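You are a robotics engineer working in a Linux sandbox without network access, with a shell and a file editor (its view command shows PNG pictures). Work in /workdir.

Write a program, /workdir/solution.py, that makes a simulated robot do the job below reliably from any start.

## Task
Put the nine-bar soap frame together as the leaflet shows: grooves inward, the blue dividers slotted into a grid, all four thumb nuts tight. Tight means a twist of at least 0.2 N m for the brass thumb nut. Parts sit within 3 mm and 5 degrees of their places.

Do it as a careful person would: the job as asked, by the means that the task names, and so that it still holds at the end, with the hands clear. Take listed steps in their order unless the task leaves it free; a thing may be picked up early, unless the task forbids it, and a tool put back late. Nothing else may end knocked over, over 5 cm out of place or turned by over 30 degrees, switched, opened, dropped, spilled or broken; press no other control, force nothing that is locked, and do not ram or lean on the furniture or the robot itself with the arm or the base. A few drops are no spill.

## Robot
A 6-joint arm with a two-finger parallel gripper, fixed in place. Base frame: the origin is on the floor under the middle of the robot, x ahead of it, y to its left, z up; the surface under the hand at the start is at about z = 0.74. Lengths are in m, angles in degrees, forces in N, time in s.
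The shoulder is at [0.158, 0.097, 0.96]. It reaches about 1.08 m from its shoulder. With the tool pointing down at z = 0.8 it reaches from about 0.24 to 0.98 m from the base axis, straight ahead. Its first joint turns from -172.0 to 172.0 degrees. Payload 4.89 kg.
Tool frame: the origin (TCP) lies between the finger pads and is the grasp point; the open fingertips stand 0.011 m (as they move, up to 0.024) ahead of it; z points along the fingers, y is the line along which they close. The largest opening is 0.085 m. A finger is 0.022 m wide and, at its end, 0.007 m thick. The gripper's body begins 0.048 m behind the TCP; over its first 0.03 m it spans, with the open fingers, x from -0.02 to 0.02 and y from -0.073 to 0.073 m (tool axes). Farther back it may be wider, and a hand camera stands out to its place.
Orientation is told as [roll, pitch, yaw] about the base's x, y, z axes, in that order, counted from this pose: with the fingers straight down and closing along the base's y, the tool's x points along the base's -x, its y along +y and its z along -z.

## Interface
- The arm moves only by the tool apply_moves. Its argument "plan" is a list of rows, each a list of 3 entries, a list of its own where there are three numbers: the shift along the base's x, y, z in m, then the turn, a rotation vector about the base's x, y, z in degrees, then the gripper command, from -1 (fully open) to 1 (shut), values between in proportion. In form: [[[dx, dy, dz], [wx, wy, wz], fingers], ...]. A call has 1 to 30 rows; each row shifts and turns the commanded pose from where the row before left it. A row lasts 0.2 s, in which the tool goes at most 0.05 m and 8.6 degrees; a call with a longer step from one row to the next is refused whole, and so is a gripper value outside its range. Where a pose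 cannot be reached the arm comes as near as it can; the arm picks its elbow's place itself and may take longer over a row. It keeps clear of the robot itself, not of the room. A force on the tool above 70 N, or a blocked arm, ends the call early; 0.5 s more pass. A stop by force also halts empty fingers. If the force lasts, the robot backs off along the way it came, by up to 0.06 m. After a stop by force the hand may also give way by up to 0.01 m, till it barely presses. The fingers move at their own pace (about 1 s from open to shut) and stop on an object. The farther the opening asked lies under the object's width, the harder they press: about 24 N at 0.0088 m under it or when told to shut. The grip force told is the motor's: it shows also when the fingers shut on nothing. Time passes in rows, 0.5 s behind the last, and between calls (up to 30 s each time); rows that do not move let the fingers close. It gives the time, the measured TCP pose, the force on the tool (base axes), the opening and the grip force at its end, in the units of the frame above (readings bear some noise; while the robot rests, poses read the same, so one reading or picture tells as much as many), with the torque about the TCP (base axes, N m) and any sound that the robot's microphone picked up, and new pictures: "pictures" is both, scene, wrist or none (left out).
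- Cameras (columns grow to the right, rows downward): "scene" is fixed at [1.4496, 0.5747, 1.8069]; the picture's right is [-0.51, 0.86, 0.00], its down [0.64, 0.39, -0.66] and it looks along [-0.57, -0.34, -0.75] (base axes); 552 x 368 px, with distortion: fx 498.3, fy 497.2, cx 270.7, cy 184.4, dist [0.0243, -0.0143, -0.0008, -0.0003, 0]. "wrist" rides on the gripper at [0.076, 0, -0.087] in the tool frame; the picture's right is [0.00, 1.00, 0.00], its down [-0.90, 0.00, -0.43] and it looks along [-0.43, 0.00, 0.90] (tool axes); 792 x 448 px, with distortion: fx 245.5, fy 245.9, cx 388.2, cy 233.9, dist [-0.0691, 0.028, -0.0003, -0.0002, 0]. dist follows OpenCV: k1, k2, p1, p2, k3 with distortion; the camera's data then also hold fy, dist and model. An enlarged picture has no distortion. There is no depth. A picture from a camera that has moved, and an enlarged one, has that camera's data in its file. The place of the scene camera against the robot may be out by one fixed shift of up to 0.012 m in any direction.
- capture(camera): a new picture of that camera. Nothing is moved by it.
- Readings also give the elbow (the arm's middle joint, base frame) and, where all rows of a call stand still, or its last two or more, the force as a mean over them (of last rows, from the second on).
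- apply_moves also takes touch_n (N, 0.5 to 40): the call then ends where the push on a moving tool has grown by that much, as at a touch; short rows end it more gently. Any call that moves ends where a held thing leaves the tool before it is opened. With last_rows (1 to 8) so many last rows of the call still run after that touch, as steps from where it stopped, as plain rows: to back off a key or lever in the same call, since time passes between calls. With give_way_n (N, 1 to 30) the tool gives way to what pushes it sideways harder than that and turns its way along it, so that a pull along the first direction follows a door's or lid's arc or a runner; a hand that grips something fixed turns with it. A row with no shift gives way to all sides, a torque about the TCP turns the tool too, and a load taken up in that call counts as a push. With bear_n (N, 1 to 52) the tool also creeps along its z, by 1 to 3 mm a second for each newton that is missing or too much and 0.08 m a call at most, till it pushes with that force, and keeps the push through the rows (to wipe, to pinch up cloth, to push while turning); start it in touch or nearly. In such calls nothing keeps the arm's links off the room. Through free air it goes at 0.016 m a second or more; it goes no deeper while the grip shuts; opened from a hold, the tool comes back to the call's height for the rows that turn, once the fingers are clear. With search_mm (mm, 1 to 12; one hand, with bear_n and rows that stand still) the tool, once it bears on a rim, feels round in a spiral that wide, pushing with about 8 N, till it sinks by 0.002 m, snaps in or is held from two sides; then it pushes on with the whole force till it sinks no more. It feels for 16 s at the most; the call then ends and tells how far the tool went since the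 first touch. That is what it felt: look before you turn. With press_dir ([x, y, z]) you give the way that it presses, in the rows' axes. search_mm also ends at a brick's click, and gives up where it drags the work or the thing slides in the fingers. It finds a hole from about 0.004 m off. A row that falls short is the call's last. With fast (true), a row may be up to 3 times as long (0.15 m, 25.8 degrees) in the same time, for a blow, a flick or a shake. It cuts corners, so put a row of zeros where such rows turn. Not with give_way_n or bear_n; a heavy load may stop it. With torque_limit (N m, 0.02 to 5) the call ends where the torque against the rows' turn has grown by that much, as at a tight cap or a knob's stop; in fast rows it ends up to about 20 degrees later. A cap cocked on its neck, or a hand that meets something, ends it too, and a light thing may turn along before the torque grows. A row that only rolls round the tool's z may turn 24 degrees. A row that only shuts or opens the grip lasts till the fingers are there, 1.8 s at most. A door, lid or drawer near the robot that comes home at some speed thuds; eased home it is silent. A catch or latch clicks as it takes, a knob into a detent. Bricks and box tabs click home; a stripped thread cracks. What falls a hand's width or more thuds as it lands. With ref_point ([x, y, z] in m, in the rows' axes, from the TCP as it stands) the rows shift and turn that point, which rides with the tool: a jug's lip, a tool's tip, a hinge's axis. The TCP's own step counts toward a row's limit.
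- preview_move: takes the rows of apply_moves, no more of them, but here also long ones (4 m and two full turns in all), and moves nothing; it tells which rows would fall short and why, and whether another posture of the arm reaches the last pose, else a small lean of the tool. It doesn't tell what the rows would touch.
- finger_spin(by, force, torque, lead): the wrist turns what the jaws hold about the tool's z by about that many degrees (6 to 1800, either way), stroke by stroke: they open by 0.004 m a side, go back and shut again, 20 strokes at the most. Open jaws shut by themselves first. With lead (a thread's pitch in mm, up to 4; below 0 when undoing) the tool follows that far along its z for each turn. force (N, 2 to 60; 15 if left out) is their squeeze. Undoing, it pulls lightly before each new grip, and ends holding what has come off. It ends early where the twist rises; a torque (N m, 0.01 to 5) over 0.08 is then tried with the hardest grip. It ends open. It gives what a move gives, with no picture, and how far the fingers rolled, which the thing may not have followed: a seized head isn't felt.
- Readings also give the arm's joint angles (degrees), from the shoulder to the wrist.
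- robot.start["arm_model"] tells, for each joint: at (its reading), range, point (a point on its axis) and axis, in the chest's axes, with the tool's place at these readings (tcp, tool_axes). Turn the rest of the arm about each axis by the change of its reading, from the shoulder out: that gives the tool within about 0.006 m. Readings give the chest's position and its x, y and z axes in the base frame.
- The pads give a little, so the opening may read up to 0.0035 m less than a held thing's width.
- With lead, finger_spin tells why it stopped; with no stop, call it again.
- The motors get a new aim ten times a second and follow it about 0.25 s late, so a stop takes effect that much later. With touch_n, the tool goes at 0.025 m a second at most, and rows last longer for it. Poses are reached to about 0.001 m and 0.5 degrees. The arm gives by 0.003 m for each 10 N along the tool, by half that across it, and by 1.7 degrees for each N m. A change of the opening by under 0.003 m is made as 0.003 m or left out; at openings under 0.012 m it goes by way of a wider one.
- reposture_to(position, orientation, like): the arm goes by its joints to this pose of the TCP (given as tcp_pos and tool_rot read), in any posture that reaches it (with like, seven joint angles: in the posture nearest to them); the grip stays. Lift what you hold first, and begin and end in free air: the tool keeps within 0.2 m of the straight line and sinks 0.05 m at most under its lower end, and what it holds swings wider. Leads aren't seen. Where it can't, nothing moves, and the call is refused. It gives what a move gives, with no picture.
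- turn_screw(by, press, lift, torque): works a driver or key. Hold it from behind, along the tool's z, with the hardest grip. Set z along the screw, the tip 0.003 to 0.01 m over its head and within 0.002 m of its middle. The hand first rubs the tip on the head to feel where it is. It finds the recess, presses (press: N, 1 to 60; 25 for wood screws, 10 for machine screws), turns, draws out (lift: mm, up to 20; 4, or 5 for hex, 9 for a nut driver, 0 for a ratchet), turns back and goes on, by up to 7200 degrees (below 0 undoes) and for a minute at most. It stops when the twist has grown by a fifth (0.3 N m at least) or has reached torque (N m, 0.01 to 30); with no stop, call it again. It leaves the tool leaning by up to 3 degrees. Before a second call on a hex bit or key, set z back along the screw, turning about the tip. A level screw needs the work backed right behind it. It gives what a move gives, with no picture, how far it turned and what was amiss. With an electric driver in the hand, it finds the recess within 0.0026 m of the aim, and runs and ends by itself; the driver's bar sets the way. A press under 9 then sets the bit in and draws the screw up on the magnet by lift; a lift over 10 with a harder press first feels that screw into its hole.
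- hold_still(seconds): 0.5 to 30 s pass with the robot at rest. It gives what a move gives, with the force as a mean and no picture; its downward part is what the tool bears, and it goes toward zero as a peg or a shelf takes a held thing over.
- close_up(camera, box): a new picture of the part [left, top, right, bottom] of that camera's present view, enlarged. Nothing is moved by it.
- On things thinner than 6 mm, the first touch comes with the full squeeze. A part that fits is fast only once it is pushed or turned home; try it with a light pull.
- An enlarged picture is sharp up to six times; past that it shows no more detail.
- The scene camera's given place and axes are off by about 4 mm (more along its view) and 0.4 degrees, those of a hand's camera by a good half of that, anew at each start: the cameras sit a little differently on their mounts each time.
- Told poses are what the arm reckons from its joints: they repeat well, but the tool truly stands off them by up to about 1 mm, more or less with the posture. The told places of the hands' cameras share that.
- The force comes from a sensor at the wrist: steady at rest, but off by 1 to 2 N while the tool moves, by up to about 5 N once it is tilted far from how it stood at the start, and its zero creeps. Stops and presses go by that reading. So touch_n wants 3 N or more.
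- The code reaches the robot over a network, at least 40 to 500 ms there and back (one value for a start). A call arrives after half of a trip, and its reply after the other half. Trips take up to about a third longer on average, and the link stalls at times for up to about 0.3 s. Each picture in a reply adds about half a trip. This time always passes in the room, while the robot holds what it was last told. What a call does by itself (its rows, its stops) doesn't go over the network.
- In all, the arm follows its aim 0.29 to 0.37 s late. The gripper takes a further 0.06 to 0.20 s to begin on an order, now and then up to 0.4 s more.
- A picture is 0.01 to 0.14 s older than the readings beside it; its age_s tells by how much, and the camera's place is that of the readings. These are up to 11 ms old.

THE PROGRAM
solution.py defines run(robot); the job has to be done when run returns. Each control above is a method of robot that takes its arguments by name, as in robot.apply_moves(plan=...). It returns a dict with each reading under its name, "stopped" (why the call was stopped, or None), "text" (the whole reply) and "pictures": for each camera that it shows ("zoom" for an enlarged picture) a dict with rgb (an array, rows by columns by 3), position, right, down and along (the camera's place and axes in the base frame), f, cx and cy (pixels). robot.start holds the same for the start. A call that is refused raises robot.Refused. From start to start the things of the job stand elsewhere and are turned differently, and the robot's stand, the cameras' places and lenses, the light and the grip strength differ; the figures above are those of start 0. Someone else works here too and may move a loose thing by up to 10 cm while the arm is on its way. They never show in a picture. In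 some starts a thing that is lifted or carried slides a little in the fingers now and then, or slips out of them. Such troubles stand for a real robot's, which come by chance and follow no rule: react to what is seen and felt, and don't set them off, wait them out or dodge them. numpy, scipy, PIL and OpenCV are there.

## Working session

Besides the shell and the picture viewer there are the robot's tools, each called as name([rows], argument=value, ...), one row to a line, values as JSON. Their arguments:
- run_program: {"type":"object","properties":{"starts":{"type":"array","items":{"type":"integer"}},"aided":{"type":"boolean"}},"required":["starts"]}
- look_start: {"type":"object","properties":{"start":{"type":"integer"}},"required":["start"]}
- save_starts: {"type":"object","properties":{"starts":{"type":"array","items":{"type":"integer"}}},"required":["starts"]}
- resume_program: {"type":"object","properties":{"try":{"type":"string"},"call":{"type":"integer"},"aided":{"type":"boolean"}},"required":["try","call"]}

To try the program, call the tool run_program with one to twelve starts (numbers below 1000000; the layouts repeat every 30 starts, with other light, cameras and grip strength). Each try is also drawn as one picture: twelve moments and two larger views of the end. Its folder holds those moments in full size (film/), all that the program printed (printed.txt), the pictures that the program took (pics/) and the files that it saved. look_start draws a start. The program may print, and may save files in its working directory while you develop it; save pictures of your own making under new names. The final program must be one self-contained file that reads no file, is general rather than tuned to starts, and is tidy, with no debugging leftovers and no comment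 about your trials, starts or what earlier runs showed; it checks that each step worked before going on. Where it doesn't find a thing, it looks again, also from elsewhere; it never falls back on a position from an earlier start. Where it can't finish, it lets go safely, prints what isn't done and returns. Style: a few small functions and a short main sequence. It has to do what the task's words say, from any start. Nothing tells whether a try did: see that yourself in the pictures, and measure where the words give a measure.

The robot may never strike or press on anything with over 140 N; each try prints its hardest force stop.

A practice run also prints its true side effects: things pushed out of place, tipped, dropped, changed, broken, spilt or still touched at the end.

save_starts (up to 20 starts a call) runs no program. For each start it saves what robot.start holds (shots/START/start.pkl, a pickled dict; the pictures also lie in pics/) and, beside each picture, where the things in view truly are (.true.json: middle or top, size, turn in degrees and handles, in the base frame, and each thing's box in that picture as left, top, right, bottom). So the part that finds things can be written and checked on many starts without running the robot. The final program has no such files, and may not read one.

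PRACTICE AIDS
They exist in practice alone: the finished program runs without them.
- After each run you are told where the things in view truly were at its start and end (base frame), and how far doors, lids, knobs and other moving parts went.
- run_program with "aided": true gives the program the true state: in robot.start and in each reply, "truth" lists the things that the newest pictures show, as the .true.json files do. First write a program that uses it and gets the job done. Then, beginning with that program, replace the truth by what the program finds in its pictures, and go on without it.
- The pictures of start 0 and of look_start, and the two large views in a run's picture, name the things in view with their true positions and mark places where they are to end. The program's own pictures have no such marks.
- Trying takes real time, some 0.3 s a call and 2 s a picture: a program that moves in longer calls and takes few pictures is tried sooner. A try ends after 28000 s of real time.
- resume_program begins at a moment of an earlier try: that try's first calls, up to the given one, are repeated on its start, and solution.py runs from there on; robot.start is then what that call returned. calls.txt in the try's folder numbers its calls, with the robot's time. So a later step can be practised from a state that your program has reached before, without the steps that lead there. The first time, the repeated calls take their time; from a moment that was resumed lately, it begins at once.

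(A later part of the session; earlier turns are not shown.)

```bash
cd /workdir/dev; cat p8_job.py
```

```text
# ---------------------------------------------------------------- taking a part

def descend(arm, distance, step, touch, sway=0.0):
    """Lowers the tool till it has gone this far or touches, circling by sway. Returns how far it went."""
    start = arm.tool[2, 3]
    first = arm.tool  #DBG
    drops = np.linspace(0, max(distance, 0), int(max(distance, 0) / step) + 2)[1:]
    poses = [moved(arm.aim, (sway * np.cos(k), sway * np.sin(k), -drop)) for k, drop in enumerate(drops)]
    arm.follow(poses + 2 * [moved(arm.aim, -drops[-1] * UP)], touch_n=touch)
    note('  descend %.1f of %.1f' % ((start - arm.tool[2, 3]) / MM, distance / MM), arm.reply['stopped'] and arm.reply['stopped'][:18], arm.reply['ft_force'], arm.reply['wrist_torque'], change_of(inverse(first) @ arm.tool))  #DBG
    return start - arm.tool[2, 3]


def holds(arm, part):
    return -4 * MM < arm.width - part.width < 2.5 * MM and arm.width > 1 * MM


def check_hold(bench):
    if not holds(bench.arm, bench.held):
        raise Trouble(f"the {bench.held.shape.name} is no longer in the hand")


def measure_grip(bench):
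    """Fits the held part to the hand's picture. Returns how far it had turned in the fingers, in degrees.

    One picture tells how far a part has slid out of the fingers, but its slant only if it is a long wall.
    """
    check_hold(bench)
    arm, part = bench.arm, bench.held
    before, top = part.grip, carry(part.grip, Part(part.shape, np.eye(4)).corners(0, (0, -15)))
    view = bench.eye.look(carry(arm.tool, np.maximum(top, (-0.02, -1, -1))))
    tool, best = bench.eye.tool_in(view), MATCH
    slants, slant_spread = ((0, -4, 4, -8, 8), 3) if part.shape is LONG_WALL else ((0,), 0.05)
    for sink, slant in product((0, 6), slants):
        trial = Part(part.shape, tool @ pose((0, 0, sink * MM), (0, slant, 0)) @ before)
        match = fit([view], [trial], (0.3, 1, 5, 0.3, slant_spread, 0.5), 4 * MM, about=tool).mean()
        if match > best:
            best, part.grip = match, inverse(tool) @ trial.pose
        if best > 0.85:
            break
    note('grip', round(best, 2), change_of(inverse(before) @ part.grip), 'now', place_of(part.grip) / MM, 'width %.1f' % (arm.width / MM))  #DBG
    return tilt_of(inverse(before) @ part.grip)


def ways_to_seat(bench, shape, grip):
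    """The free seats at which the arm can hold a part so gripped, each with the grip as it applies."""
    turns = (0,) if shape in WALLS else (0, 180) if shape in DIVIDERS else range(0, 360, 15)
    ways = []
    for seat, turn in product(bench.free_seats(shape), turns if lean_of(grip) < 36 else ()):
        turned = grip @ level(0, 0, 0, turn)
        postures = [bench.arm.posture(moved(bench.base.pose @ seat, rise * UP) @ inverse(turned))
                    for rise in (0, (shape.entry + 20) * MM)]
        if all(posture.is_possible() for posture in postures):
            ways.append((abs(postures[0].roll), seat, turned))
    return [way[1:] for way in sorted(ways, key=lambda way: way[0])]


def plan(bench, part):
    """The price and the best grasp for a loose part. One that the arm can't bring to a seat is second choice."""
    detour = 150 if part.shape in DIVIDERS else 12
    return best_grasp(bench.arm, part, bench.obstacles(but=part),
                      lambda grip: 0 if ways_to_seat(bench, part.shape, grip) else detour)


def look_again(bench, part, grasp):
    """Follows a loose part in a new picture, and the grasp with it."""
    before = Part(part.shape, part.pose)
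    view = bench.look(part.corners(15, (0,) if is_level(part.pose) else (0, -part.shape.size[2])))
    match = best_way_round([view], part, bench.boxes(but=part)) if part.shows_a_face() else 1
    turn = wrapped(turn_of(part.pose @ inverse(before.pose))[2], 180)
    note('approach', part.shape.name, (grasp.along, grasp.tip, grasp.rake), 'room %.0f cost %.0f' % (grasp.room, grasp.cost), round(match, 2), show(part.pose), (part.middle() - before.middle()) / MM, round(turn, 2), 'w %.0f' % (grasp.width() / MM))  #DBG
    if match < MATCH:
        raise Trouble(f"the {part.shape.name} is no longer where it was seen")
    grasp.box = Box(level(*part.middle(), turn) @ pose(-before.middle()) @ grasp.box.pose, grasp.box.half)


def close_on(arm, part, grasp):
    """Shuts the fingers. A part that has to roll into line with them is given room for that by a slow rise."""
    part.home, part.width, part.grip = part.pose, grasp.width(), grasp.grip(part, arm.tool)
    arm.set_opening(0)
    note('  closed', arm.width, arm.reply['gripper_force'], arm.reply['ft_force'], arm.reply['wrist_torque'])  #DBG
    for _ in range(abs(grasp.tip) // 5):
        if arm.width > part.width + 0.5 * MM:
            arm.move(moved(arm.aim, 6 * MM * UP), step=2 * MM)
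            note('  rose', arm.width, arm.reply['gripper_force'], arm.reply['ft_force'], arm.reply['stopped'])  #DBG
    if not holds(arm, part):
        raise Trouble(f"the fingers did not get hold of the {part.shape.name}")


def take(bench, part, grasp):
    """Brings the open hand round a loose part, shuts it there and lifts."""
    arm = bench.arm
    tool, arm.opening = grasp.hand()
    bench.travel(backed(tool, LIFT))
    bench.loose.remove(part)
    look_again(bench, part, grasp)
    tool, opening = grasp.hand()
    arm.settle(backed(tool, 0.045), (0.6, 0.3, 1.0, 0.3, 0.3, 0.2))
    try:
        arm.move(backed(arm.aim, -0.045), step=4 * MM, touch_n=6)
        if np.linalg.norm(place_of(arm.tool) - place_of(tool)) > 4 * MM:
            raise Trouble(f"the fingers met something on their way to the {part.shape.name}")
        look_again(bench, part, grasp)
        tool = arm.aim
        close_on(arm, part, grasp)
    except Trouble:
        arm.move(tool, step=4 * MM, touch_n=6) if arm.opening == 0 else None
        arm.set_opening(opening)
        arm.move(backed(arm.aim, LIFT), step=0.01)
        raise
    bench.held = part
    arm.rise_to(arm.aim[2, 3] + LIFT, step=0.01)
    note('  lifted', arm.width, arm.reply['stopped'], arm.reply['ft_force'], arm.reply['wrist_torque'])  #DBG
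    measure_grip(bench) if lean_of(part.grip) < 36 else check_hold(bench)


def pick(bench, shape):
    """Takes the loose part of this shape that is easiest to get at; first of all one that lies on the frame."""
    above_base = block(bench.base.pose, (-145, 145), (-100, 100), (0, 100))
    plans = [(above_base.distance(part.box().surface(0.01)).min() > 0, *plan(bench, part), part)
             for part in bench.waiting(shape)]
    if not (plans := [plan for plan in plans if plan[2]]):
        raise Trouble(f"no {shape.name} is to be seen within reach")
    _, _, grasp, part = min(plans, key=lambda plan: plan[:2])
    take(bench, part, grasp)


def let_go(bench):
    arm = bench.arm
    arm.set_opening(bench.held.width + 11 * MM)
    arm.move(backed(arm.aim, 0.04), step=0.01)
    bench.held = None


def spots_for(bench, shape):
    """Level places on which a part may be set down, to be taken anew."""
    if shape is NUT:
        return [level(x, y, TABLE_Z, yaw) for x, y, _ in bench.places for yaw in range(0, 360, 30)]
    if shape in WALLS:
        return [bench.base.pose @ level(0, 0, 0, yaw) for yaw in (15, -15, 165, -165)]
    if shape is LONG_DIVIDER:
        ledges = LONG_WALL.seats
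    else:
        ledges = [seat @ pose((0, y, 0)) for seat in bench.free_seats(shape) for y in (0.015, -0.01, -0.035)]
    return [bench.base.pose @ ledge @ level(0, 0, 0, yaw) for ledge in ledges for yaw in (0, 180)]


def best_place(bench):
    """Where the held part is best set down, so that the next grasp gets it nearer to its seat."""
    arm, part, obstacles = bench.arm, bench.held, bench.obstacles()
    places = [(price, spot @ stance) for price, stance in stances(part.shape) for spot in spots_for(bench, part.shape)
              if price or part.shape not in DIVIDERS]
    choices = []
    for price, place in [*places, (300, part.home)]:
        tool, placed = place @ inverse(part.grip), Part(part.shape, place)
        is_free = all(other.box().distance(placed.box().surface(0.01)).min() > 8 * MM for other in bench.loose)
        if lean_of(tool) < MOST_LEAN_AT_REST and is_free:
            price += tightness(arm, tool, part.width + 11 * MM, placed, obstacles)
            choices.append((price + abs(abs(arm.posture(tool).roll) - 90) / 50, placed))
    choices = sorted((choice for choice in choices if choice[0] < np.inf), key=lambda choice: choice[0])[:10]
    if not choices:
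        raise Trouble(f"there is no room to set the {part.shape.name} down")
    if choices[0][0] >= 100:
        choices = [(price + min(plan(bench, placed)[0], 500), placed) for price, placed in choices]
    price, placed = min(choices, key=lambda choice: choice[0])
    note('set down', part.shape.name, round(price), placed.middle() / MM, turn_of(placed.pose), [round(c[0]) for c in choices])  #DBG
    return placed.pose


def set_down(bench):
    """Sets the held part down. If it touches early, it has slid along the fingers by so much."""
    arm, part = bench.arm, bench.held
    place = best_place(bench)
    tool = place @ inverse(part.grip)
    bench.travel(moved(tool, 0.02 * UP))
    descend(arm, 0.03, 1 * MM, 4)
    check_hold(bench)
    early = np.clip(arm.tool[2, 3] + 1 * MM - tool[2, 3], 0, 0.01)
    part.pose = moved(place, early * tool[:3, 2] / -tool[2, 2] * (1, 1, 0))
    note('  early %.1f' % ((arm.tool[2, 3] - tool[2, 3]) / MM))  #DBG
    let_go(bench)
    bench.loose.append(part)


# ---------------------------------------------------------------- fitting a part

def level_in_hand(bench):
    """Presses the held divider on top of a wall, which sets it square in the fingers."""
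    arm, part = bench.arm, bench.held
    height = part.shape.size[2] * MM
    spots = [wall.pose @ level(0, -2 * MM, height, yaw) for wall in bench.fitted for yaw in (0, 180)
             if wall.shape in WALLS and wall.shape.size[0] > part.shape.size[0]]
    spot = max(spots, key=lambda spot: arm.posture(moved(spot, 0.07 * UP) @ inverse(part.grip)).ease())
    bench.travel(moved(spot, 0.07 * UP) @ inverse(part.grip))
    descend(arm, 0.085, 1.5 * MM, 7)
    check_hold(bench)
    part.home, part.grip = spot, inverse(arm.tool) @ spot
    note('levelled', place_of(part.grip) / MM)  #DBG
    measure_grip(bench)


def hover(bench, seat, height):
    """Holds the part exactly this high over its seat."""
    arm, part = bench.arm, bench.held

    def tool_at(rise):
        return moved(bench.seat_pose(part.shape, seat), rise * UP) @ inverse(part.grip)

    bench.travel(arm.within_reach(tool_at(height + 0.045)))
    if bench.refit_frame([bench.look(bench.frame_points())]).max() < MATCH:
        raise Trouble("the frame is no longer where it was seen")
    arm.move(tool_at(height + 0.012), step=0.01)
    measure_grip(bench)
    arm.settle(tool_at(height))


def lower_wall(bench, seat, sway):
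    """Lowers the held wall into its seat, unless it catches. Tells whether it went in."""
    arm, shape = bench.arm, bench.held.shape
    depth = (shape.entry + 5) * MM
    hover(bench, seat, depth)
    gone = descend(arm, 11 * MM, 0.5 * MM if sway else 1 * MM, 8 if sway else 4, sway)
    if gone < 9 * MM or measure_grip(bench) > 1.5:
        return False
    gone += descend(arm, depth - gone - 5 * MM, 2.5 * MM, 8)
    gone += descend(arm, depth - gone + 2 * MM, 1 * MM, 5)
    if shape is END_WALL and gone < depth - 9 * MM:
        return False
    if gone < depth - 2 * MM:
        arm.press(10)
    return True


def lower_divider(bench, seat, sway):
    """Lowers the held divider into its seat. One that catches turns in the fingers and stops short."""
    arm, depth = bench.arm, (bench.held.shape.entry + 10) * MM
    hover(bench, seat, depth)
    gone = descend(arm, depth - 40 * MM, 0.7 * MM if sway else 1.5 * MM, 8, sway)
    gone += descend(arm, depth - gone - 10 * MM, 2.5 * MM, 8)
    gone += descend(arm, depth - gone + 4 * MM, 1 * MM, 6)
    return gone > depth - 9 * MM


def lower_nut(bench, seat, sway):
    """Lowers the held nut over its stud, onto the start of the thread. Tells whether it got there."""
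    depth = (NUT.entry + 5 - THREAD) * MM
    hover(bench, seat, depth + THREAD * MM)
    return descend(bench.arm, depth + 2 * MM, 0.5 * MM if sway else 1 * MM, 5, sway) > depth - 2.5 * MM


def draw_within_reach(bench):
    """Slides the frame nearer, by the end wall in the hand, if the arm could not stand over all the studs."""
    arm = bench.arm
    over_studs = [hand_down(carry(bench.base.pose @ seat, 0.045 * UP), 0) for seat in NUT.seats]
    shortfall = 10 * MM - min(arm.posture(tool).slack for tool in over_studs)
    if shortfall > 0:
        along, start = bench.base.pose[:3, 0], place_of(arm.tool)
        way = np.sign(along @ (arm.shoulder - start)) * (1.1 * shortfall + 3 * MM)
        arm.move(moved(arm.aim, way * along), step=2 * MM)
        note('dragged', shortfall, place_of(arm.tool) - start, arm.reply['ft_force'], arm.reply['stopped'])  #DBG
        motion = pose((place_of(arm.tool) - start) * (1, 1, 0))
        bench.shift_frame(motion)
        bench.held.pose = motion @ bench.held.pose


def screw_down(bench, nut):
    """Runs a nut that stands on its stud down the thread, till it is tight."""
    arm, top = bench.arm, place_of(nut.pose)
    yaw = arm.posture(hand_down(top, 0)).swing + 75
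    arm.opening = 0.04
    bench.travel(hand_down(top + 0.045 * UP, yaw))
    seen = Part(NUT, moved(nut.pose, THREAD * MM / 2 * UP))
    match = fit([bench.look(seen.corners(15))], [seen], (0.5, 0.5, 4, 1, 1, 0.01), 5 * MM).mean()
    note('on stud', round(match, 2), change_of(inverse(nut.pose) @ seen.pose))  #DBG
    if match < MATCH:
        bench.fitted.remove(nut)
        raise Trouble("a thumb nut is not on its stud")
    for height in (18, 15, 14, 14, 14):
        arm.settle(hand_down(top + height * MM * UP, yaw), (0.4, 0.4, 1.0, 0.3, 0.3, 5))
        nut.tight = arm.spin(TIGHT) >= TIGHT_ENOUGH
        if nut.tight or arm.width < 0.03:
            break
    arm.set_opening(0.04)
    arm.move(moved(arm.aim, 0.04 * UP), step=0.01)
    if not nut.tight:
        raise Trouble("a thumb nut does not get tight")


def is_plain(part):
    """Tells whether a held wall or nut was taken from where it stood level, and a wall square and near its middle."""
    x, _, z = place_of(part.grip) / MM
    return is_level(part.home) and (part.shape is NUT or abs(x) < 20 and -16 < z < 4 and lean_of(part.grip) < 4)


def get_ready(bench, shape):
    """Gets a part into the hand so that it can be fitted, and returns its seat.

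    One that is awkwardly held is set down and taken anew.
    """
    for _ in range(7):
        if not bench.held:
            pick(bench, shape)
        part = bench.held
        if shape in DIVIDERS and lean_of(part.grip) < 36 and not is_level(part.home):
            level_in_hand(bench)
        if (shape in DIVIDERS or is_plain(part)) and (ways := ways_to_seat(bench, shape, part.grip)):
            seat, part.grip = ways[0]
            return seat
        set_down(bench)
    raise Trouble(f"no good grip on the {shape.name}")


def install(bench, shape):
    """Takes a part and fits it. Where it catches, it is squared in the hand and felt in, circling ever wider."""
    arm = bench.arm
    lower = lower_wall if shape in WALLS else lower_divider if shape in DIVIDERS else lower_nut
    for sway in (0, 1.0, 1.5, 2.0):
        seat = get_ready(bench, shape)
        went_in = lower(bench, seat, sway * MM)
        check_hold(bench)
        if went_in:
            break
        arm.rise_to(LOW_LOOK_Z + 0.03, step=0.005)
        level_in_hand(bench) if shape in DIVIDERS else set_down(bench)
    else:
        raise Trouble(f"the {shape.name} does not go into its place")
    part = bench.held
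    part.seat, part.pose = seat, bench.seat_pose(shape, seat)
    if shape is END_WALL:
        draw_within_reach(bench)
    let_go(bench)
    bench.fitted.append(part)
    if shape is NUT:
        screw_down(bench, part)


# ---------------------------------------------------------------- checking the work

def sits_home(bench, part, views):
    """Tells whether the views show a fitted part down in its seat."""
    seen = Part(part.shape, part.pose)
    match = fit(views, [seen], ANY_WAY, 4 * MM, bench.boxes(but=part))
    ends = carry(inverse(bench.base.pose @ part.seat) @ seen.pose, Part(part.shape, np.eye(4)).corners(0))
    note('check', part.shape.name, match, change_of(inverse(bench.base.pose @ part.seat) @ seen.pose), ends[:, 2] / MM)  #DBG
    return match.min() > MATCH and ends[:, 2].max() < 2 * MM


def press_home(bench, part):
    """Presses on both ends of a fitted wall or divider. Tells whether they are felt at the height of the seat."""
    arm, heights = bench.arm, []
    arm.opening = 0
    for side in (-1, 1):
        spot = carry(bench.base.pose @ part.seat, (side * 0.36 * part.shape.size[0] * MM, 0, 0))
        swing = arm.posture(hand_down(spot, 0)).swing
        tool = hand_down(spot + fingertip(0) * MM * UP, swing + wrapped(yaw_of(part.pose) + 90 - swing, 180))
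        bench.travel(moved(tool, 0.05 * UP))
        descend(arm, 0.06, 2 * MM, 15)
        heights.append(arm.tool[2, 3] - tool[2, 3])
    note('pressed', part.shape.name, np.array(heights) / MM)  #DBG
    return np.abs(heights).max() < 2.5 * MM


def inspect(bench):
    """Looks at the frame from both sides, and sets right what does not sit home."""
    bench.arm.opening = 0
    views = bench.looks_from([(0.05, 0.03, 90), (-0.05, -0.03, -90)], 0.96, bench.frame_points())
    bench.find_frame(views)
    for part in list(bench.fitted):
        if part.shape is NUT and not (sits_home(bench, part, views) and part.tight):
            screw_down(bench, part)
        elif part.shape is not NUT and not (sits_home(bench, part, views) or press_home(bench, part)):
            bench.fitted.remove(part)
            raise Trouble(f"a {part.shape.name} does not sit in its place")


def start_afresh(bench):
    """After a trouble: looks anew at the frame and the loose parts, and for lost ones first where the hand was."""
    scene = place_of(bench.arm.tool)
    if bench.held and not holds(bench.arm, bench.held):
        bench.held = None
    if not bench.held:
        bench.arm.opening = 0
    views = bench.overview()
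    bench.find_frame(views)
    bench.forget_moved(views)
    if any(bench.missing(shape) for shape in KIT):
        bench.take_stock(bench.overview(scene), bench.find_strays)


def complete(bench, shape):
    """One step of the leaflet: fits all parts of this shape and checks them."""
    for attempt in range(8):
        try:
            if attempt:
                start_afresh(bench)
            while bench.free_seats(shape):
                install(bench, shape)
            return inspect(bench)
        except Trouble as trouble:
            print("Trouble:", trouble)
            note('TROUBLE', trouble)  #DBG
    raise Trouble(f"the {shape.name}s are not all in place")


def withdraw(bench):
    """Puts down what the hand still holds, and takes the hand up and out of the way."""
    if bench.held and holds(bench.arm, bench.held):
        try:
            set_down(bench)
        except Trouble as trouble:
            print("Trouble:", trouble)
    bench.arm.rise_to(1.0)


def run(robot):
    bench = Bench(robot)
    steps = list(KIT)
    try:
        bench.survey()
        while steps:
            complete(bench, steps[0])
            del steps[0]
        print("The frame is together, and all four thumb nuts are tight.")
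    except (Trouble, robot.Refused) as trouble:
        print(f"Stopped: {trouble}. Not done: the", ", ".join(f"{shape.name}s" for shape in steps))
    withdraw(bench)
```

```bash
cd /workdir/dev; cat p3_vision.py p3b_fallen.py
```

```text
# ---------------------------------------------------------------- fitting edges to pictures

class View:
    """A picture with its camera; mount is the correction of the camera's told pose."""

    def __init__(self, picture, mount=None, blockers=()):
        self.image = np.asarray(picture["rgb"], np.float32)
        self.told = np.eye(4)
        self.told[:3, :3] = Rotation.from_matrix(
            np.column_stack([picture[axis] for axis in ("right", "down", "along")])).as_matrix()
        self.told[:3, 3] = picture["position"]
        self.mount = np.eye(4) if mount is None else mount
        self.focal = np.array([picture["f"], picture.get("fy", picture["f"])])
        self.centre = np.array([picture["cx"], picture["cy"]]) - 0.5
        self.lens = picture.get("dist", np.zeros(5))
        self.blockers = list(blockers)

    @property
    def pose(self):
        return self.told @ self.mount

    def pixels(self, points):
        local = carry(inverse(self.pose), points)
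        depth = np.maximum(local[..., 2], 1e-3)
        x, y = np.clip(local[..., 0] / depth, -3, 3), np.clip(local[..., 1] / depth, -3, 3)
        k1, k2, p1, p2, k3 = self.lens
        r2 = x * x + y * y
        inner = np.minimum(r2, 3.5)
        gain = 1 + inner * (k1 + inner * (k2 + inner * k3))
        bent = np.stack([x * gain + 2 * p1 * x * y + p2 * (r2 + 2 * x * x),
                         y * gain + 2 * p2 * x * y + p1 * (r2 + 2 * y * y)], axis=-1)
        return self.centre + self.focal * bent

    def shows(self, points, others=()):
        pixels = self.pixels(points)
        shown = np.all((pixels > 3) & (pixels < np.array(self.image.shape[1::-1]) - 4), axis=-1)
        for box in [*self.blockers, *others]:
            shown &= ~box.hides(place_of(self.pose), points)
        return shown


def seen_edges(view, part, others):
    """The edge samples of the part's upper faces in this view: points in its frame, pixels, and pixels per m outward."""
    edges = part.shape.edges[part.shape.edges[:, 9:12] @ part.pose[2, :3] > TURNED_UP]
    points, along, outward, face, rounding = np.split(edges, [3, 6, 9, 12], axis=1)
    ray = unit(carry(inverse(part.pose), place_of(view.pose)) - points)
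    across = unit(np.cross(along, ray))
    flank = dot(ray, outward) > 0
    points = points - rounding * (outward + face) + rounding * np.where(flank[:, None], unit(outward + face), across)
    placed = carry(part.pose, points)
    keep = view.shows(placed, others) & (dot(ray, face) > 0.15) & ~(flank & (rounding[:, 0] > 0.9 * MM))
    pixels = view.pixels(placed)
    tangent = unit(view.pixels(carry(part.pose, points + 0.1 * MM * along)) - pixels)
    step = (view.pixels(carry(part.pose, points + 0.1 * MM * across)) - pixels) / (0.1 * MM)
    step -= dot(step, tangent)[:, None] * tangent
    return points[keep], pixels[keep], step[keep]


def edge_profiles(view, colour, pixels, normals, offsets):
    """How steeply the colour falls at these offsets, in pixels, across each edge sample."""
    grey = view.image @ np.float32(colour)
    line = pixels[:, None] + offsets[:, None] * normals[:, None]
    aside = normals[:, None, ::-1] * (1, -1)
    values = np.mean([map_coordinates(grey, (line + k * aside).T[::-1], order=1, mode="nearest").T
                      for k in (-1, 0, 1)], axis=0)
    return -2 * gaussian_filter1d(values, 1.6, axis=1, order=1, mode="nearest")


def find_edges(view, part, others, reach):
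    """Where the picture has the part's edges, searched within reach (m) of where they should be."""
    points, pixels, step = seen_edges(view, part, others)
    if len(points) == 0:
        return points, pixels, step, np.zeros(0)
    normals, span = unit(step), np.maximum(np.linalg.norm(step, axis=1) * reach, 1.5)[:, None]
    offsets = np.arange(-np.ceil(span.max()) - 1, np.ceil(span.max()) + 1.1, 0.5)
    fall = np.max([edge_profiles(view, colour, pixels, normals, offsets) for colour in part.shape.colours], axis=0)
    left, middle, right = fall[:, :-2], fall[:, 1:-1], fall[:, 2:]
    peaks = (middle >= left) & (middle > right) & (np.abs(offsets[1:-1]) <= span)
    merit = np.where(peaks, np.sqrt(np.maximum(middle, 0)) * (1 - 0.6 * (offsets[1:-1] / span) ** 2), 0)
    rows, best = np.arange(len(points)), merit.argmax(axis=1)
    left, middle, right = left[rows, best], middle[rows, best], right[rows, best]
    offset = offsets[best + 1] + 0.25 * (left - right) / np.minimum(left - 2 * middle + right, -1e-6)
    trust = np.where(merit[rows, best] > 0, np.clip((middle - 1.5) / 5, 0, 1), 0)
    return points, pixels + np.clip(offset, -span[:, 0], span[:, 0])[:, None] * normals, step, trust


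def nudge(change):
    """The small pose given as three shifts in mm and three turns in degrees."""
    return pose(change[:3] * MM, change[3:])


def change_of(matrix):
    return np.concatenate([place_of(matrix) / MM, turn_of(matrix)])


def edge_equations(view, part, others, reach):
    """Misfits in mm, their weights, and their slopes for a nudge of the part and of the camera."""
    points, found, step, trust = find_edges(view, part, others, reach)
    placed, gauge = carry(part.pose, points), step / (dot(step, step)[:, None] * MM)
    pixels = view.pixels(placed)
    misfit = dot(found - pixels, gauge)
    slope = np.stack([dot(view.pixels(placed + 0.01 * MM * axis) - pixels, gauge) / 0.01 for axis in np.eye(3)], axis=1)
    slopes = []
    for frame in (part.pose, view.pose):
        local = slope @ frame[:3, :3]
        slopes.append(np.hstack([local, np.radians(np.cross(carry(inverse(frame), placed) / MM, local))]))
    pixel_size = np.linalg.norm(gauge, axis=1)
    limit = np.maximum(reach / MM, 1.2 * pixel_size)
    weight = trust * np.maximum(1 - (misfit / limit) ** 2, 0) ** 2
    return misfit, weight, 1 / (0.3 ** 2 + pixel_size ** 2), slopes[0], -slopes[1]


def all_equations(views, parts, others, reach):
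    for view, part in product(views, parts):
        hiding = [*others, *(other.box() for other in parts if other is not part)]
        yield part, edge_equations(view, part, hiding, reach)


def match_of(views, parts, others=()):
    """The shares of the lengthwise and of the crosswise edges, as far as in view, that the views bear out."""
    hits, crosswise = [], []
    for _, (_, weight, _, slopes, _) in all_equations(views, parts, others, 1.3 * MM):
        hits.extend(weight > 0.2)
        crosswise.extend(np.abs(slopes[:, 0]) > 0.4)
    hits, crosswise = np.array(hits, bool), np.array(crosswise, bool)
    return np.array([hits[group].mean() for group in (~crosswise, crosswise) if group.sum() >= 4] or [0.0])


def fit(views, parts, spread, reach=2 * MM, others=(), about=None, calibrate=False):
    """Moves the parts, as one rigid body, onto their edges in the views.

    spread tells how far (mm and degrees, about these axes or else the first part's) they may lie from their
    present pose. With calibrate the camera's mount is fitted too. Returns how well they match in the end.
    """
    start = axes = parts[0].pose if about is None else about
    mount = views[0].mount
    prior = 1 / np.concatenate([spread, [3, 3, 3, 0.4, 0.4, 0.4] if calibrate else [1e-4] * 6]) ** 2
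    for now in np.geomspace(reach, 0.5 * MM, 6)[[0, 0, 1, 2, 3, 4, 5]]:
        normal = np.diag(prior)
        pull = -prior * np.concatenate([change_of(inverse(start) @ axes),
                                        change_of(inverse(mount) @ views[0].mount)])
        for part, (misfit, weight, sharpness, of_part, of_camera) in all_equations(views, parts, others, now):
            slopes = np.hstack([of_part @ adjoint(inverse(part.pose) @ axes), of_camera])
            normal += slopes.T @ (slopes * (weight * sharpness)[:, None])
            pull += slopes.T @ (misfit * weight * sharpness)
        change = np.linalg.solve(normal, pull)
        motion = axes @ nudge(change[:6]) @ inverse(axes)
        axes = motion @ axes
        for part in parts:
            part.pose = motion @ part.pose
        for view in views if calibrate else ():
            view.mount = view.mount @ nudge(change[6:])
    return match_of(views, parts, others)


def adjoint(matrix):
    """Tells a nudge about one frame as a nudge about another; matrix is the first seen from the second."""
    rotation = matrix[:3, :3]
    lever = np.radians(np.cross(place_of(matrix) / MM, rotation.T).T)
    return np.block([[rotation, lever], [np.zeros((3, 3)), rotation]])


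# ---------------------------------------------------------------- searching pictures for a part

def grid_about(centre, half, step, z):
    offsets = np.arange(-round(half / step), round(half / step) + 1) * step
    xs, ys = np.meshgrid(centre[0] + offsets, centre[1] + offsets)
    return np.stack([xs, ys, np.full_like(xs, z)], axis=-1)


def from_above(view, points):
    """The view's colours at a grid of points."""
    pixels = view.pixels(points).astype(np.float32)
    shrink = np.linalg.norm(np.diff(pixels[len(pixels) // 2], axis=0), axis=1)[len(pixels) // 2]
    image = cv2.GaussianBlur(view.image, (0, 0), max(0.4 * shrink, 0.3))
    return cv2.remap(image, pixels[..., 0], pixels[..., 1], cv2.INTER_LINEAR)


def edge_field(views, colour, points, others):
    """For a level grid of points: the direction in which the colour falls there, up to length 1."""
    total, count = 0, 0
    for view in views:
        grey = cv2.GaussianBlur(from_above(view, points) @ np.float32(colour), (0, 0), 0.8)
        fall = -np.stack(np.gradient(grey)[::-1], axis=-1)
        shown = view.shows(points, others)[..., None]
        total = total + shown * fall / (np.linalg.norm(fall, axis=-1, keepdims=True) + 4)
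        count = count + shown
    return np.float32(total / np.maximum(count, 1))


def edge_stencil(edges, yaw, step):
    """A two-channel kernel that averages an edge field along these edges, turned by yaw."""
    edges, turn = edges[(edges[:, 2] == 0) & (edges[:, 11] == 1)], level(0, 0, 0, yaw)[:2, :2]
    spots, outward = edges[:, :2] @ turn.T / step, edges[:, 6:8] @ turn.T
    half = np.ceil(np.abs(spots).max(axis=0)).astype(int) + 1
    stencil = np.zeros((2 * half[1] + 1, 2 * half[0] + 1, 2), np.float32)
    low = np.floor(spots).astype(int)
    for corner in product((0, 1), repeat=2):
        share = np.prod(1 - np.abs(spots - low - corner), axis=1, keepdims=True)
        np.add.at(stencil, tuple((low + corner + half).T[::-1]), share * outward / len(edges))
    return stencil


def search(views, shape, centre, half, step, z=None, others=(), yaws=None, most=6):
    """The likeliest level poses of a shape within half (m) of the centre, as (score, Part), best first."""
    z = TABLE_Z + shape.rest * MM if z is None else z
    radius = shape.size[0] * MM / 2
    points = grid_about(centre, half + radius, step, z)
    field = edge_field(views, shape.colours[0], points, others)
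    if yaws is None:
        yaws = [0.0] if shape is NUT else np.arange(0, 180, np.degrees(1.5 * step / radius))
    best, best_yaw = np.full(points.shape[:2], -1.0), np.zeros(points.shape[:2])
    for yaw in yaws:
        stencil = edge_stencil(shape.edges, yaw, step)
        score = sum(cv2.filter2D(field[..., k], -1, stencil[..., k], borderType=cv2.BORDER_CONSTANT) for k in (0, 1))
        best_yaw[score > best] = yaw
        best = np.maximum(best, score)
    best[np.abs(points[..., :2] - centre[:2]).max(axis=-1) > half] = -1
    found = []
    while len(found) < most and best.max() > 0:
        spot = np.unravel_index(best.argmax(), best.shape)
        part = Part(shape, level(*points[spot], best_yaw[spot]))
        found.append((best[spot], part))
        best[part.box().distance(points) < 12 * MM] = -1
    return found


# ---------------------------------------------------------------- parts that lie any way

def poses_from(places, axes):
    poses = np.tile(np.eye(4), (len(places), 1, 1))
    poses[:, :3, :3], poses[:, :3, 3] = axes, places
    return poses


def contrast(views, shape, poses, every=4):
    """For each of the poses: how clearly the views show the upper faces of the shape there, from -1 to 1."""
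    points, outward, face = (shape.edges[::every, k:k + 3] @ poses[:, :3, :3].transpose(0, 2, 1) for k in (0, 6, 9))
    upper, total = face[..., 2] > TURNED_UP, 0
    for view in views:
        grey = view.image @ np.float32(shape.colours[0])
        inner, outer = (map_coordinates(grey, view.pixels(poses[:, None, :3, 3] + points + step * outward).T[::-1],
                                        order=1, mode="nearest").T for step in (-1.5 * MM, 1.5 * MM))
        total = total + (inner - outer) / (np.abs(inner - outer) + 15)
    return np.sum(total * upper, axis=1) / np.maximum(upper.sum(axis=1), 1) / len(views)


def line_in_space(views, view, line):
    """The pose of a straight edge that one view shows as if it lay level: where the other views agree most."""
    eye, ends = place_of(view.pose), carry(line.pose, [(-0.06, 0, 0), (0.06, 0, 0)])
    heights = np.array([(z - rise, z + rise) for z in np.arange(TABLE_Z, TABLE_Z + 0.125, 4 * MM)
                        for rise in np.arange(-0.03, 0.031, 3 * MM)])
    ends = eye + (ends - eye) * ((heights - eye[2]) / (ends[:, 2] - eye[2]))[..., None]
    along = unit(ends[:, 1] - ends[:, 0])
    inward = unit(np.cross(UP, along))
    poses = poses_from(ends.mean(axis=1), np.stack([along, inward, np.cross(along, inward)], axis=-1))
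    return poses[contrast(views, line.shape, poses, 2).argmax()]


def bar_at_line(views, shape, line):
    """The wall or divider that has one of its long upper edges on this line, and its contrast."""
    _, width, height = np.multiply(shape.size, MM)
    corners = np.array(list(product([0], (-width / 2, width / 2), (-height, 0))))
    poses = []
    for roll in (pose(turn=(angle, 0, 0)) for angle in range(-150, 151, 6) if not 0 < abs(angle) < 30):
        corner = max(carry(roll, corners), key=lambda corner: corner[2] - 2 * corner[1])
        poses += [line @ pose((shift, 0, 0) - corner) @ roll for shift in np.arange(-0.06, 0.061, 3 * MM)]
    scores = contrast(views, shape, np.array(poses))
    return scores.max(), Part(shape, poses[scores.argmax()])


def fit_freely(views, part, others):
    """Fits a part that lies any way. How a standing divider leans can't be told from its narrow top."""
    on_edge = part.shape in DIVIDERS and abs(part.pose[2, 1]) < TURNED_UP
    match = fit(views, [part], (5, 5, 5, 0.01 if on_edge else 8, 4, 4), 5 * MM, others)
    return match.min() + contrast(views, part.shape, part.pose[None], 1)[0]


def stray_bar(views, shape, centre, half, known):
    """A wall or divider that lies any way, found by the long straight edges that no known thing explains; or None."""
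    length = 0.8 * shape.size[0]
    line = Shape("edge", (length, 2, 2), shape.colours, edge((-length / 2, 0, 0), (length / 2, 0, 0)), 0)
    known = [part.box() for part in known]
    masks, guesses = [Box(box.pose, box.half + 2 * MM) for box in known], []
    for view in views:
        for _, seen in search([view], line, centre, half, 2 * MM, others=masks, yaws=np.arange(0, 360, 1.5), most=10):
            guesses.append(bar_at_line(views, shape, line_in_space(views, view, seen)))
    guesses = sorted(guesses, key=lambda guess: -guess[0])[:10] + search(views, shape, centre, half, 2 * MM, most=4)
    best, least = None, 1.2
    for _, part in guesses:
        score, points = fit_freely(views, part, known), part.box().surface(8 * MM)
        is_free = all(box.distance(points).min() > -6 * MM and part.box().distance(place_of(box.pose)) > 0
                      for box in known)
        if score > least and is_free and points[:, 2].min() > TABLE_Z - 5 * MM:
            best, least = part, score
    note('stray', shape.name, round(least, 2), best and (best.middle(), turn_of(best.pose)))  #DBG
    return best


def brass_in(view, known):
    """For each pixel: how yellow it is, and how red. Known nuts and those in the leaflet count as grey."""
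    image = cv2.GaussianBlur(view.image, (0, 0), 1) * view.image.mean() / np.median(view.image, axis=(0, 1))
    for part in (part for part in known if part.shape in (NUT, LEAFLET)):
        corners = view.pixels(part.corners(2, (2, -part.shape.size[2])))
        cv2.fillConvexPoly(image, cv2.convexHull(np.int32(corners)), (0, 0, 0))
    return image @ np.float32([-1, 2, -1]), image @ np.float32([1, 0, -1])


def brass_spot(views, centre, half, known):
    """The point, at any height, where the views show the most brass; or None."""
    brass = [np.clip(np.minimum(*brass_in(view, known)) / 20 - 0.75, 0, 1) for view in views]
    best, least = None, 0.15
    for z in np.arange(TABLE_Z + 0.01, TABLE_Z + 0.1, 8 * MM):
        points = grid_about(centre, half, 3 * MM, z)
        seen = [cv2.remap(image, np.float32(view.pixels(points)), None, cv2.INTER_NEAREST)
                for view, image in zip(views, brass)]
        share = cv2.blur(np.mean(seen, axis=0), (9, 9))
        if share.max() > least:
            best, least = points[np.unravel_index(share.argmax(), share.shape)], share.max()
    return best


def nut_by_outline(views, spot, known):
    """The nut whose outline, in all the views, fits the patch of brass at this spot."""
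    fan, reaches = circle((0, 0, 0), 1, 24)[:, 6:8].T, {}
    for view in views:
        yellow, red = brass_in(view, known)
        patches = cv2.connectedComponents(np.uint8((red > 22) & (yellow > 0.16 * red)))[1].T
        if len(pixels := np.argwhere(patches)):
            nearest = pixels[np.linalg.norm(pixels - view.pixels(spot), axis=1).argmin()]
            reaches[view] = (np.argwhere(patches == patches[tuple(nearest)]) @ fan).max(axis=0)
    rims = np.vstack([circle((0, 0, z), radius, 24)[:, :3] for z, radius in ((7.5, 13), (-1.5, 13), (-8, 6))])

    def misfit(change):
        points = carry(pose(spot + change[:3] * MM, (*change[3:], 0)), rims)
        return np.concatenate([(view.pixels(points) @ fan).max(axis=0) - reach for view, reach in reaches.items()])

    starts = [(0, 0, 0, *(tilt * way)) for tilt in (40, 90, 150) for way in fan.T[::4]]
    best = min((least_squares(misfit, start, loss="cauchy") for start in starts), key=lambda found: found.cost)
    note('outline', round(best.cost), best.x)  #DBG
    return Part(NUT, pose(spot + best.x[:3] * MM, (*best.x[3:], 0)) @ pose((0, 0, 8 * MM)))


def stray_nut(views, centre, half, known):
    """A thumb nut that lies any way, or None. Its upper face tells which way up it is; on its side, its outline."""
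    if (spot := brass_spot(views, centre, half, known)) is None:
        return None
    outlined = nut_by_outline(views, spot, known)
    for start in (pose(spot + 3 * MM * UP), outlined.pose):
        ways = [Part(NUT, start), Part(NUT, start @ pose((0, 0, -10 * MM), (0, 180, 0)))]
        matches = [fit(views, [way], (5, 5, 5, 0.01, 0.01, 0.01), 5 * MM, [part.box() for part in known]).mean()
                   for way in ways]
        note('stray nut', spot, np.array(matches))  #DBG
        if max(matches) > 0.75:
            return ways[np.argmax(matches)]
    return outlined


def stray_part(views, shape, centre, half, known):
    return stray_nut(views, centre, half, known) if shape is NUT else stray_bar(views, shape, centre, half, known)


def come_to_rest(part):
    """Sets a part that was found to lie nearly flat on the table or on the base exactly so."""
    points, middle = part.corners(0, (0, -part.shape.size[2])), part.middle()
    axis = np.abs(part.pose[2, :3]).argmax()
    turn = np.degrees(np.cross(part.pose[:3, axis] * np.sign(part.pose[2, axis]), UP))
    for floor in (TABLE_Z, TABLE_Z + BASE.rest * MM):
        motion = pose((*middle[:2], floor + part.shape.size[axis] * MM / 2), turn) @ pose(-middle)
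        if np.linalg.norm(carry(motion, points) - points, axis=1).max() < 3.5 * MM:
            part.pose = motion @ part.pose
```

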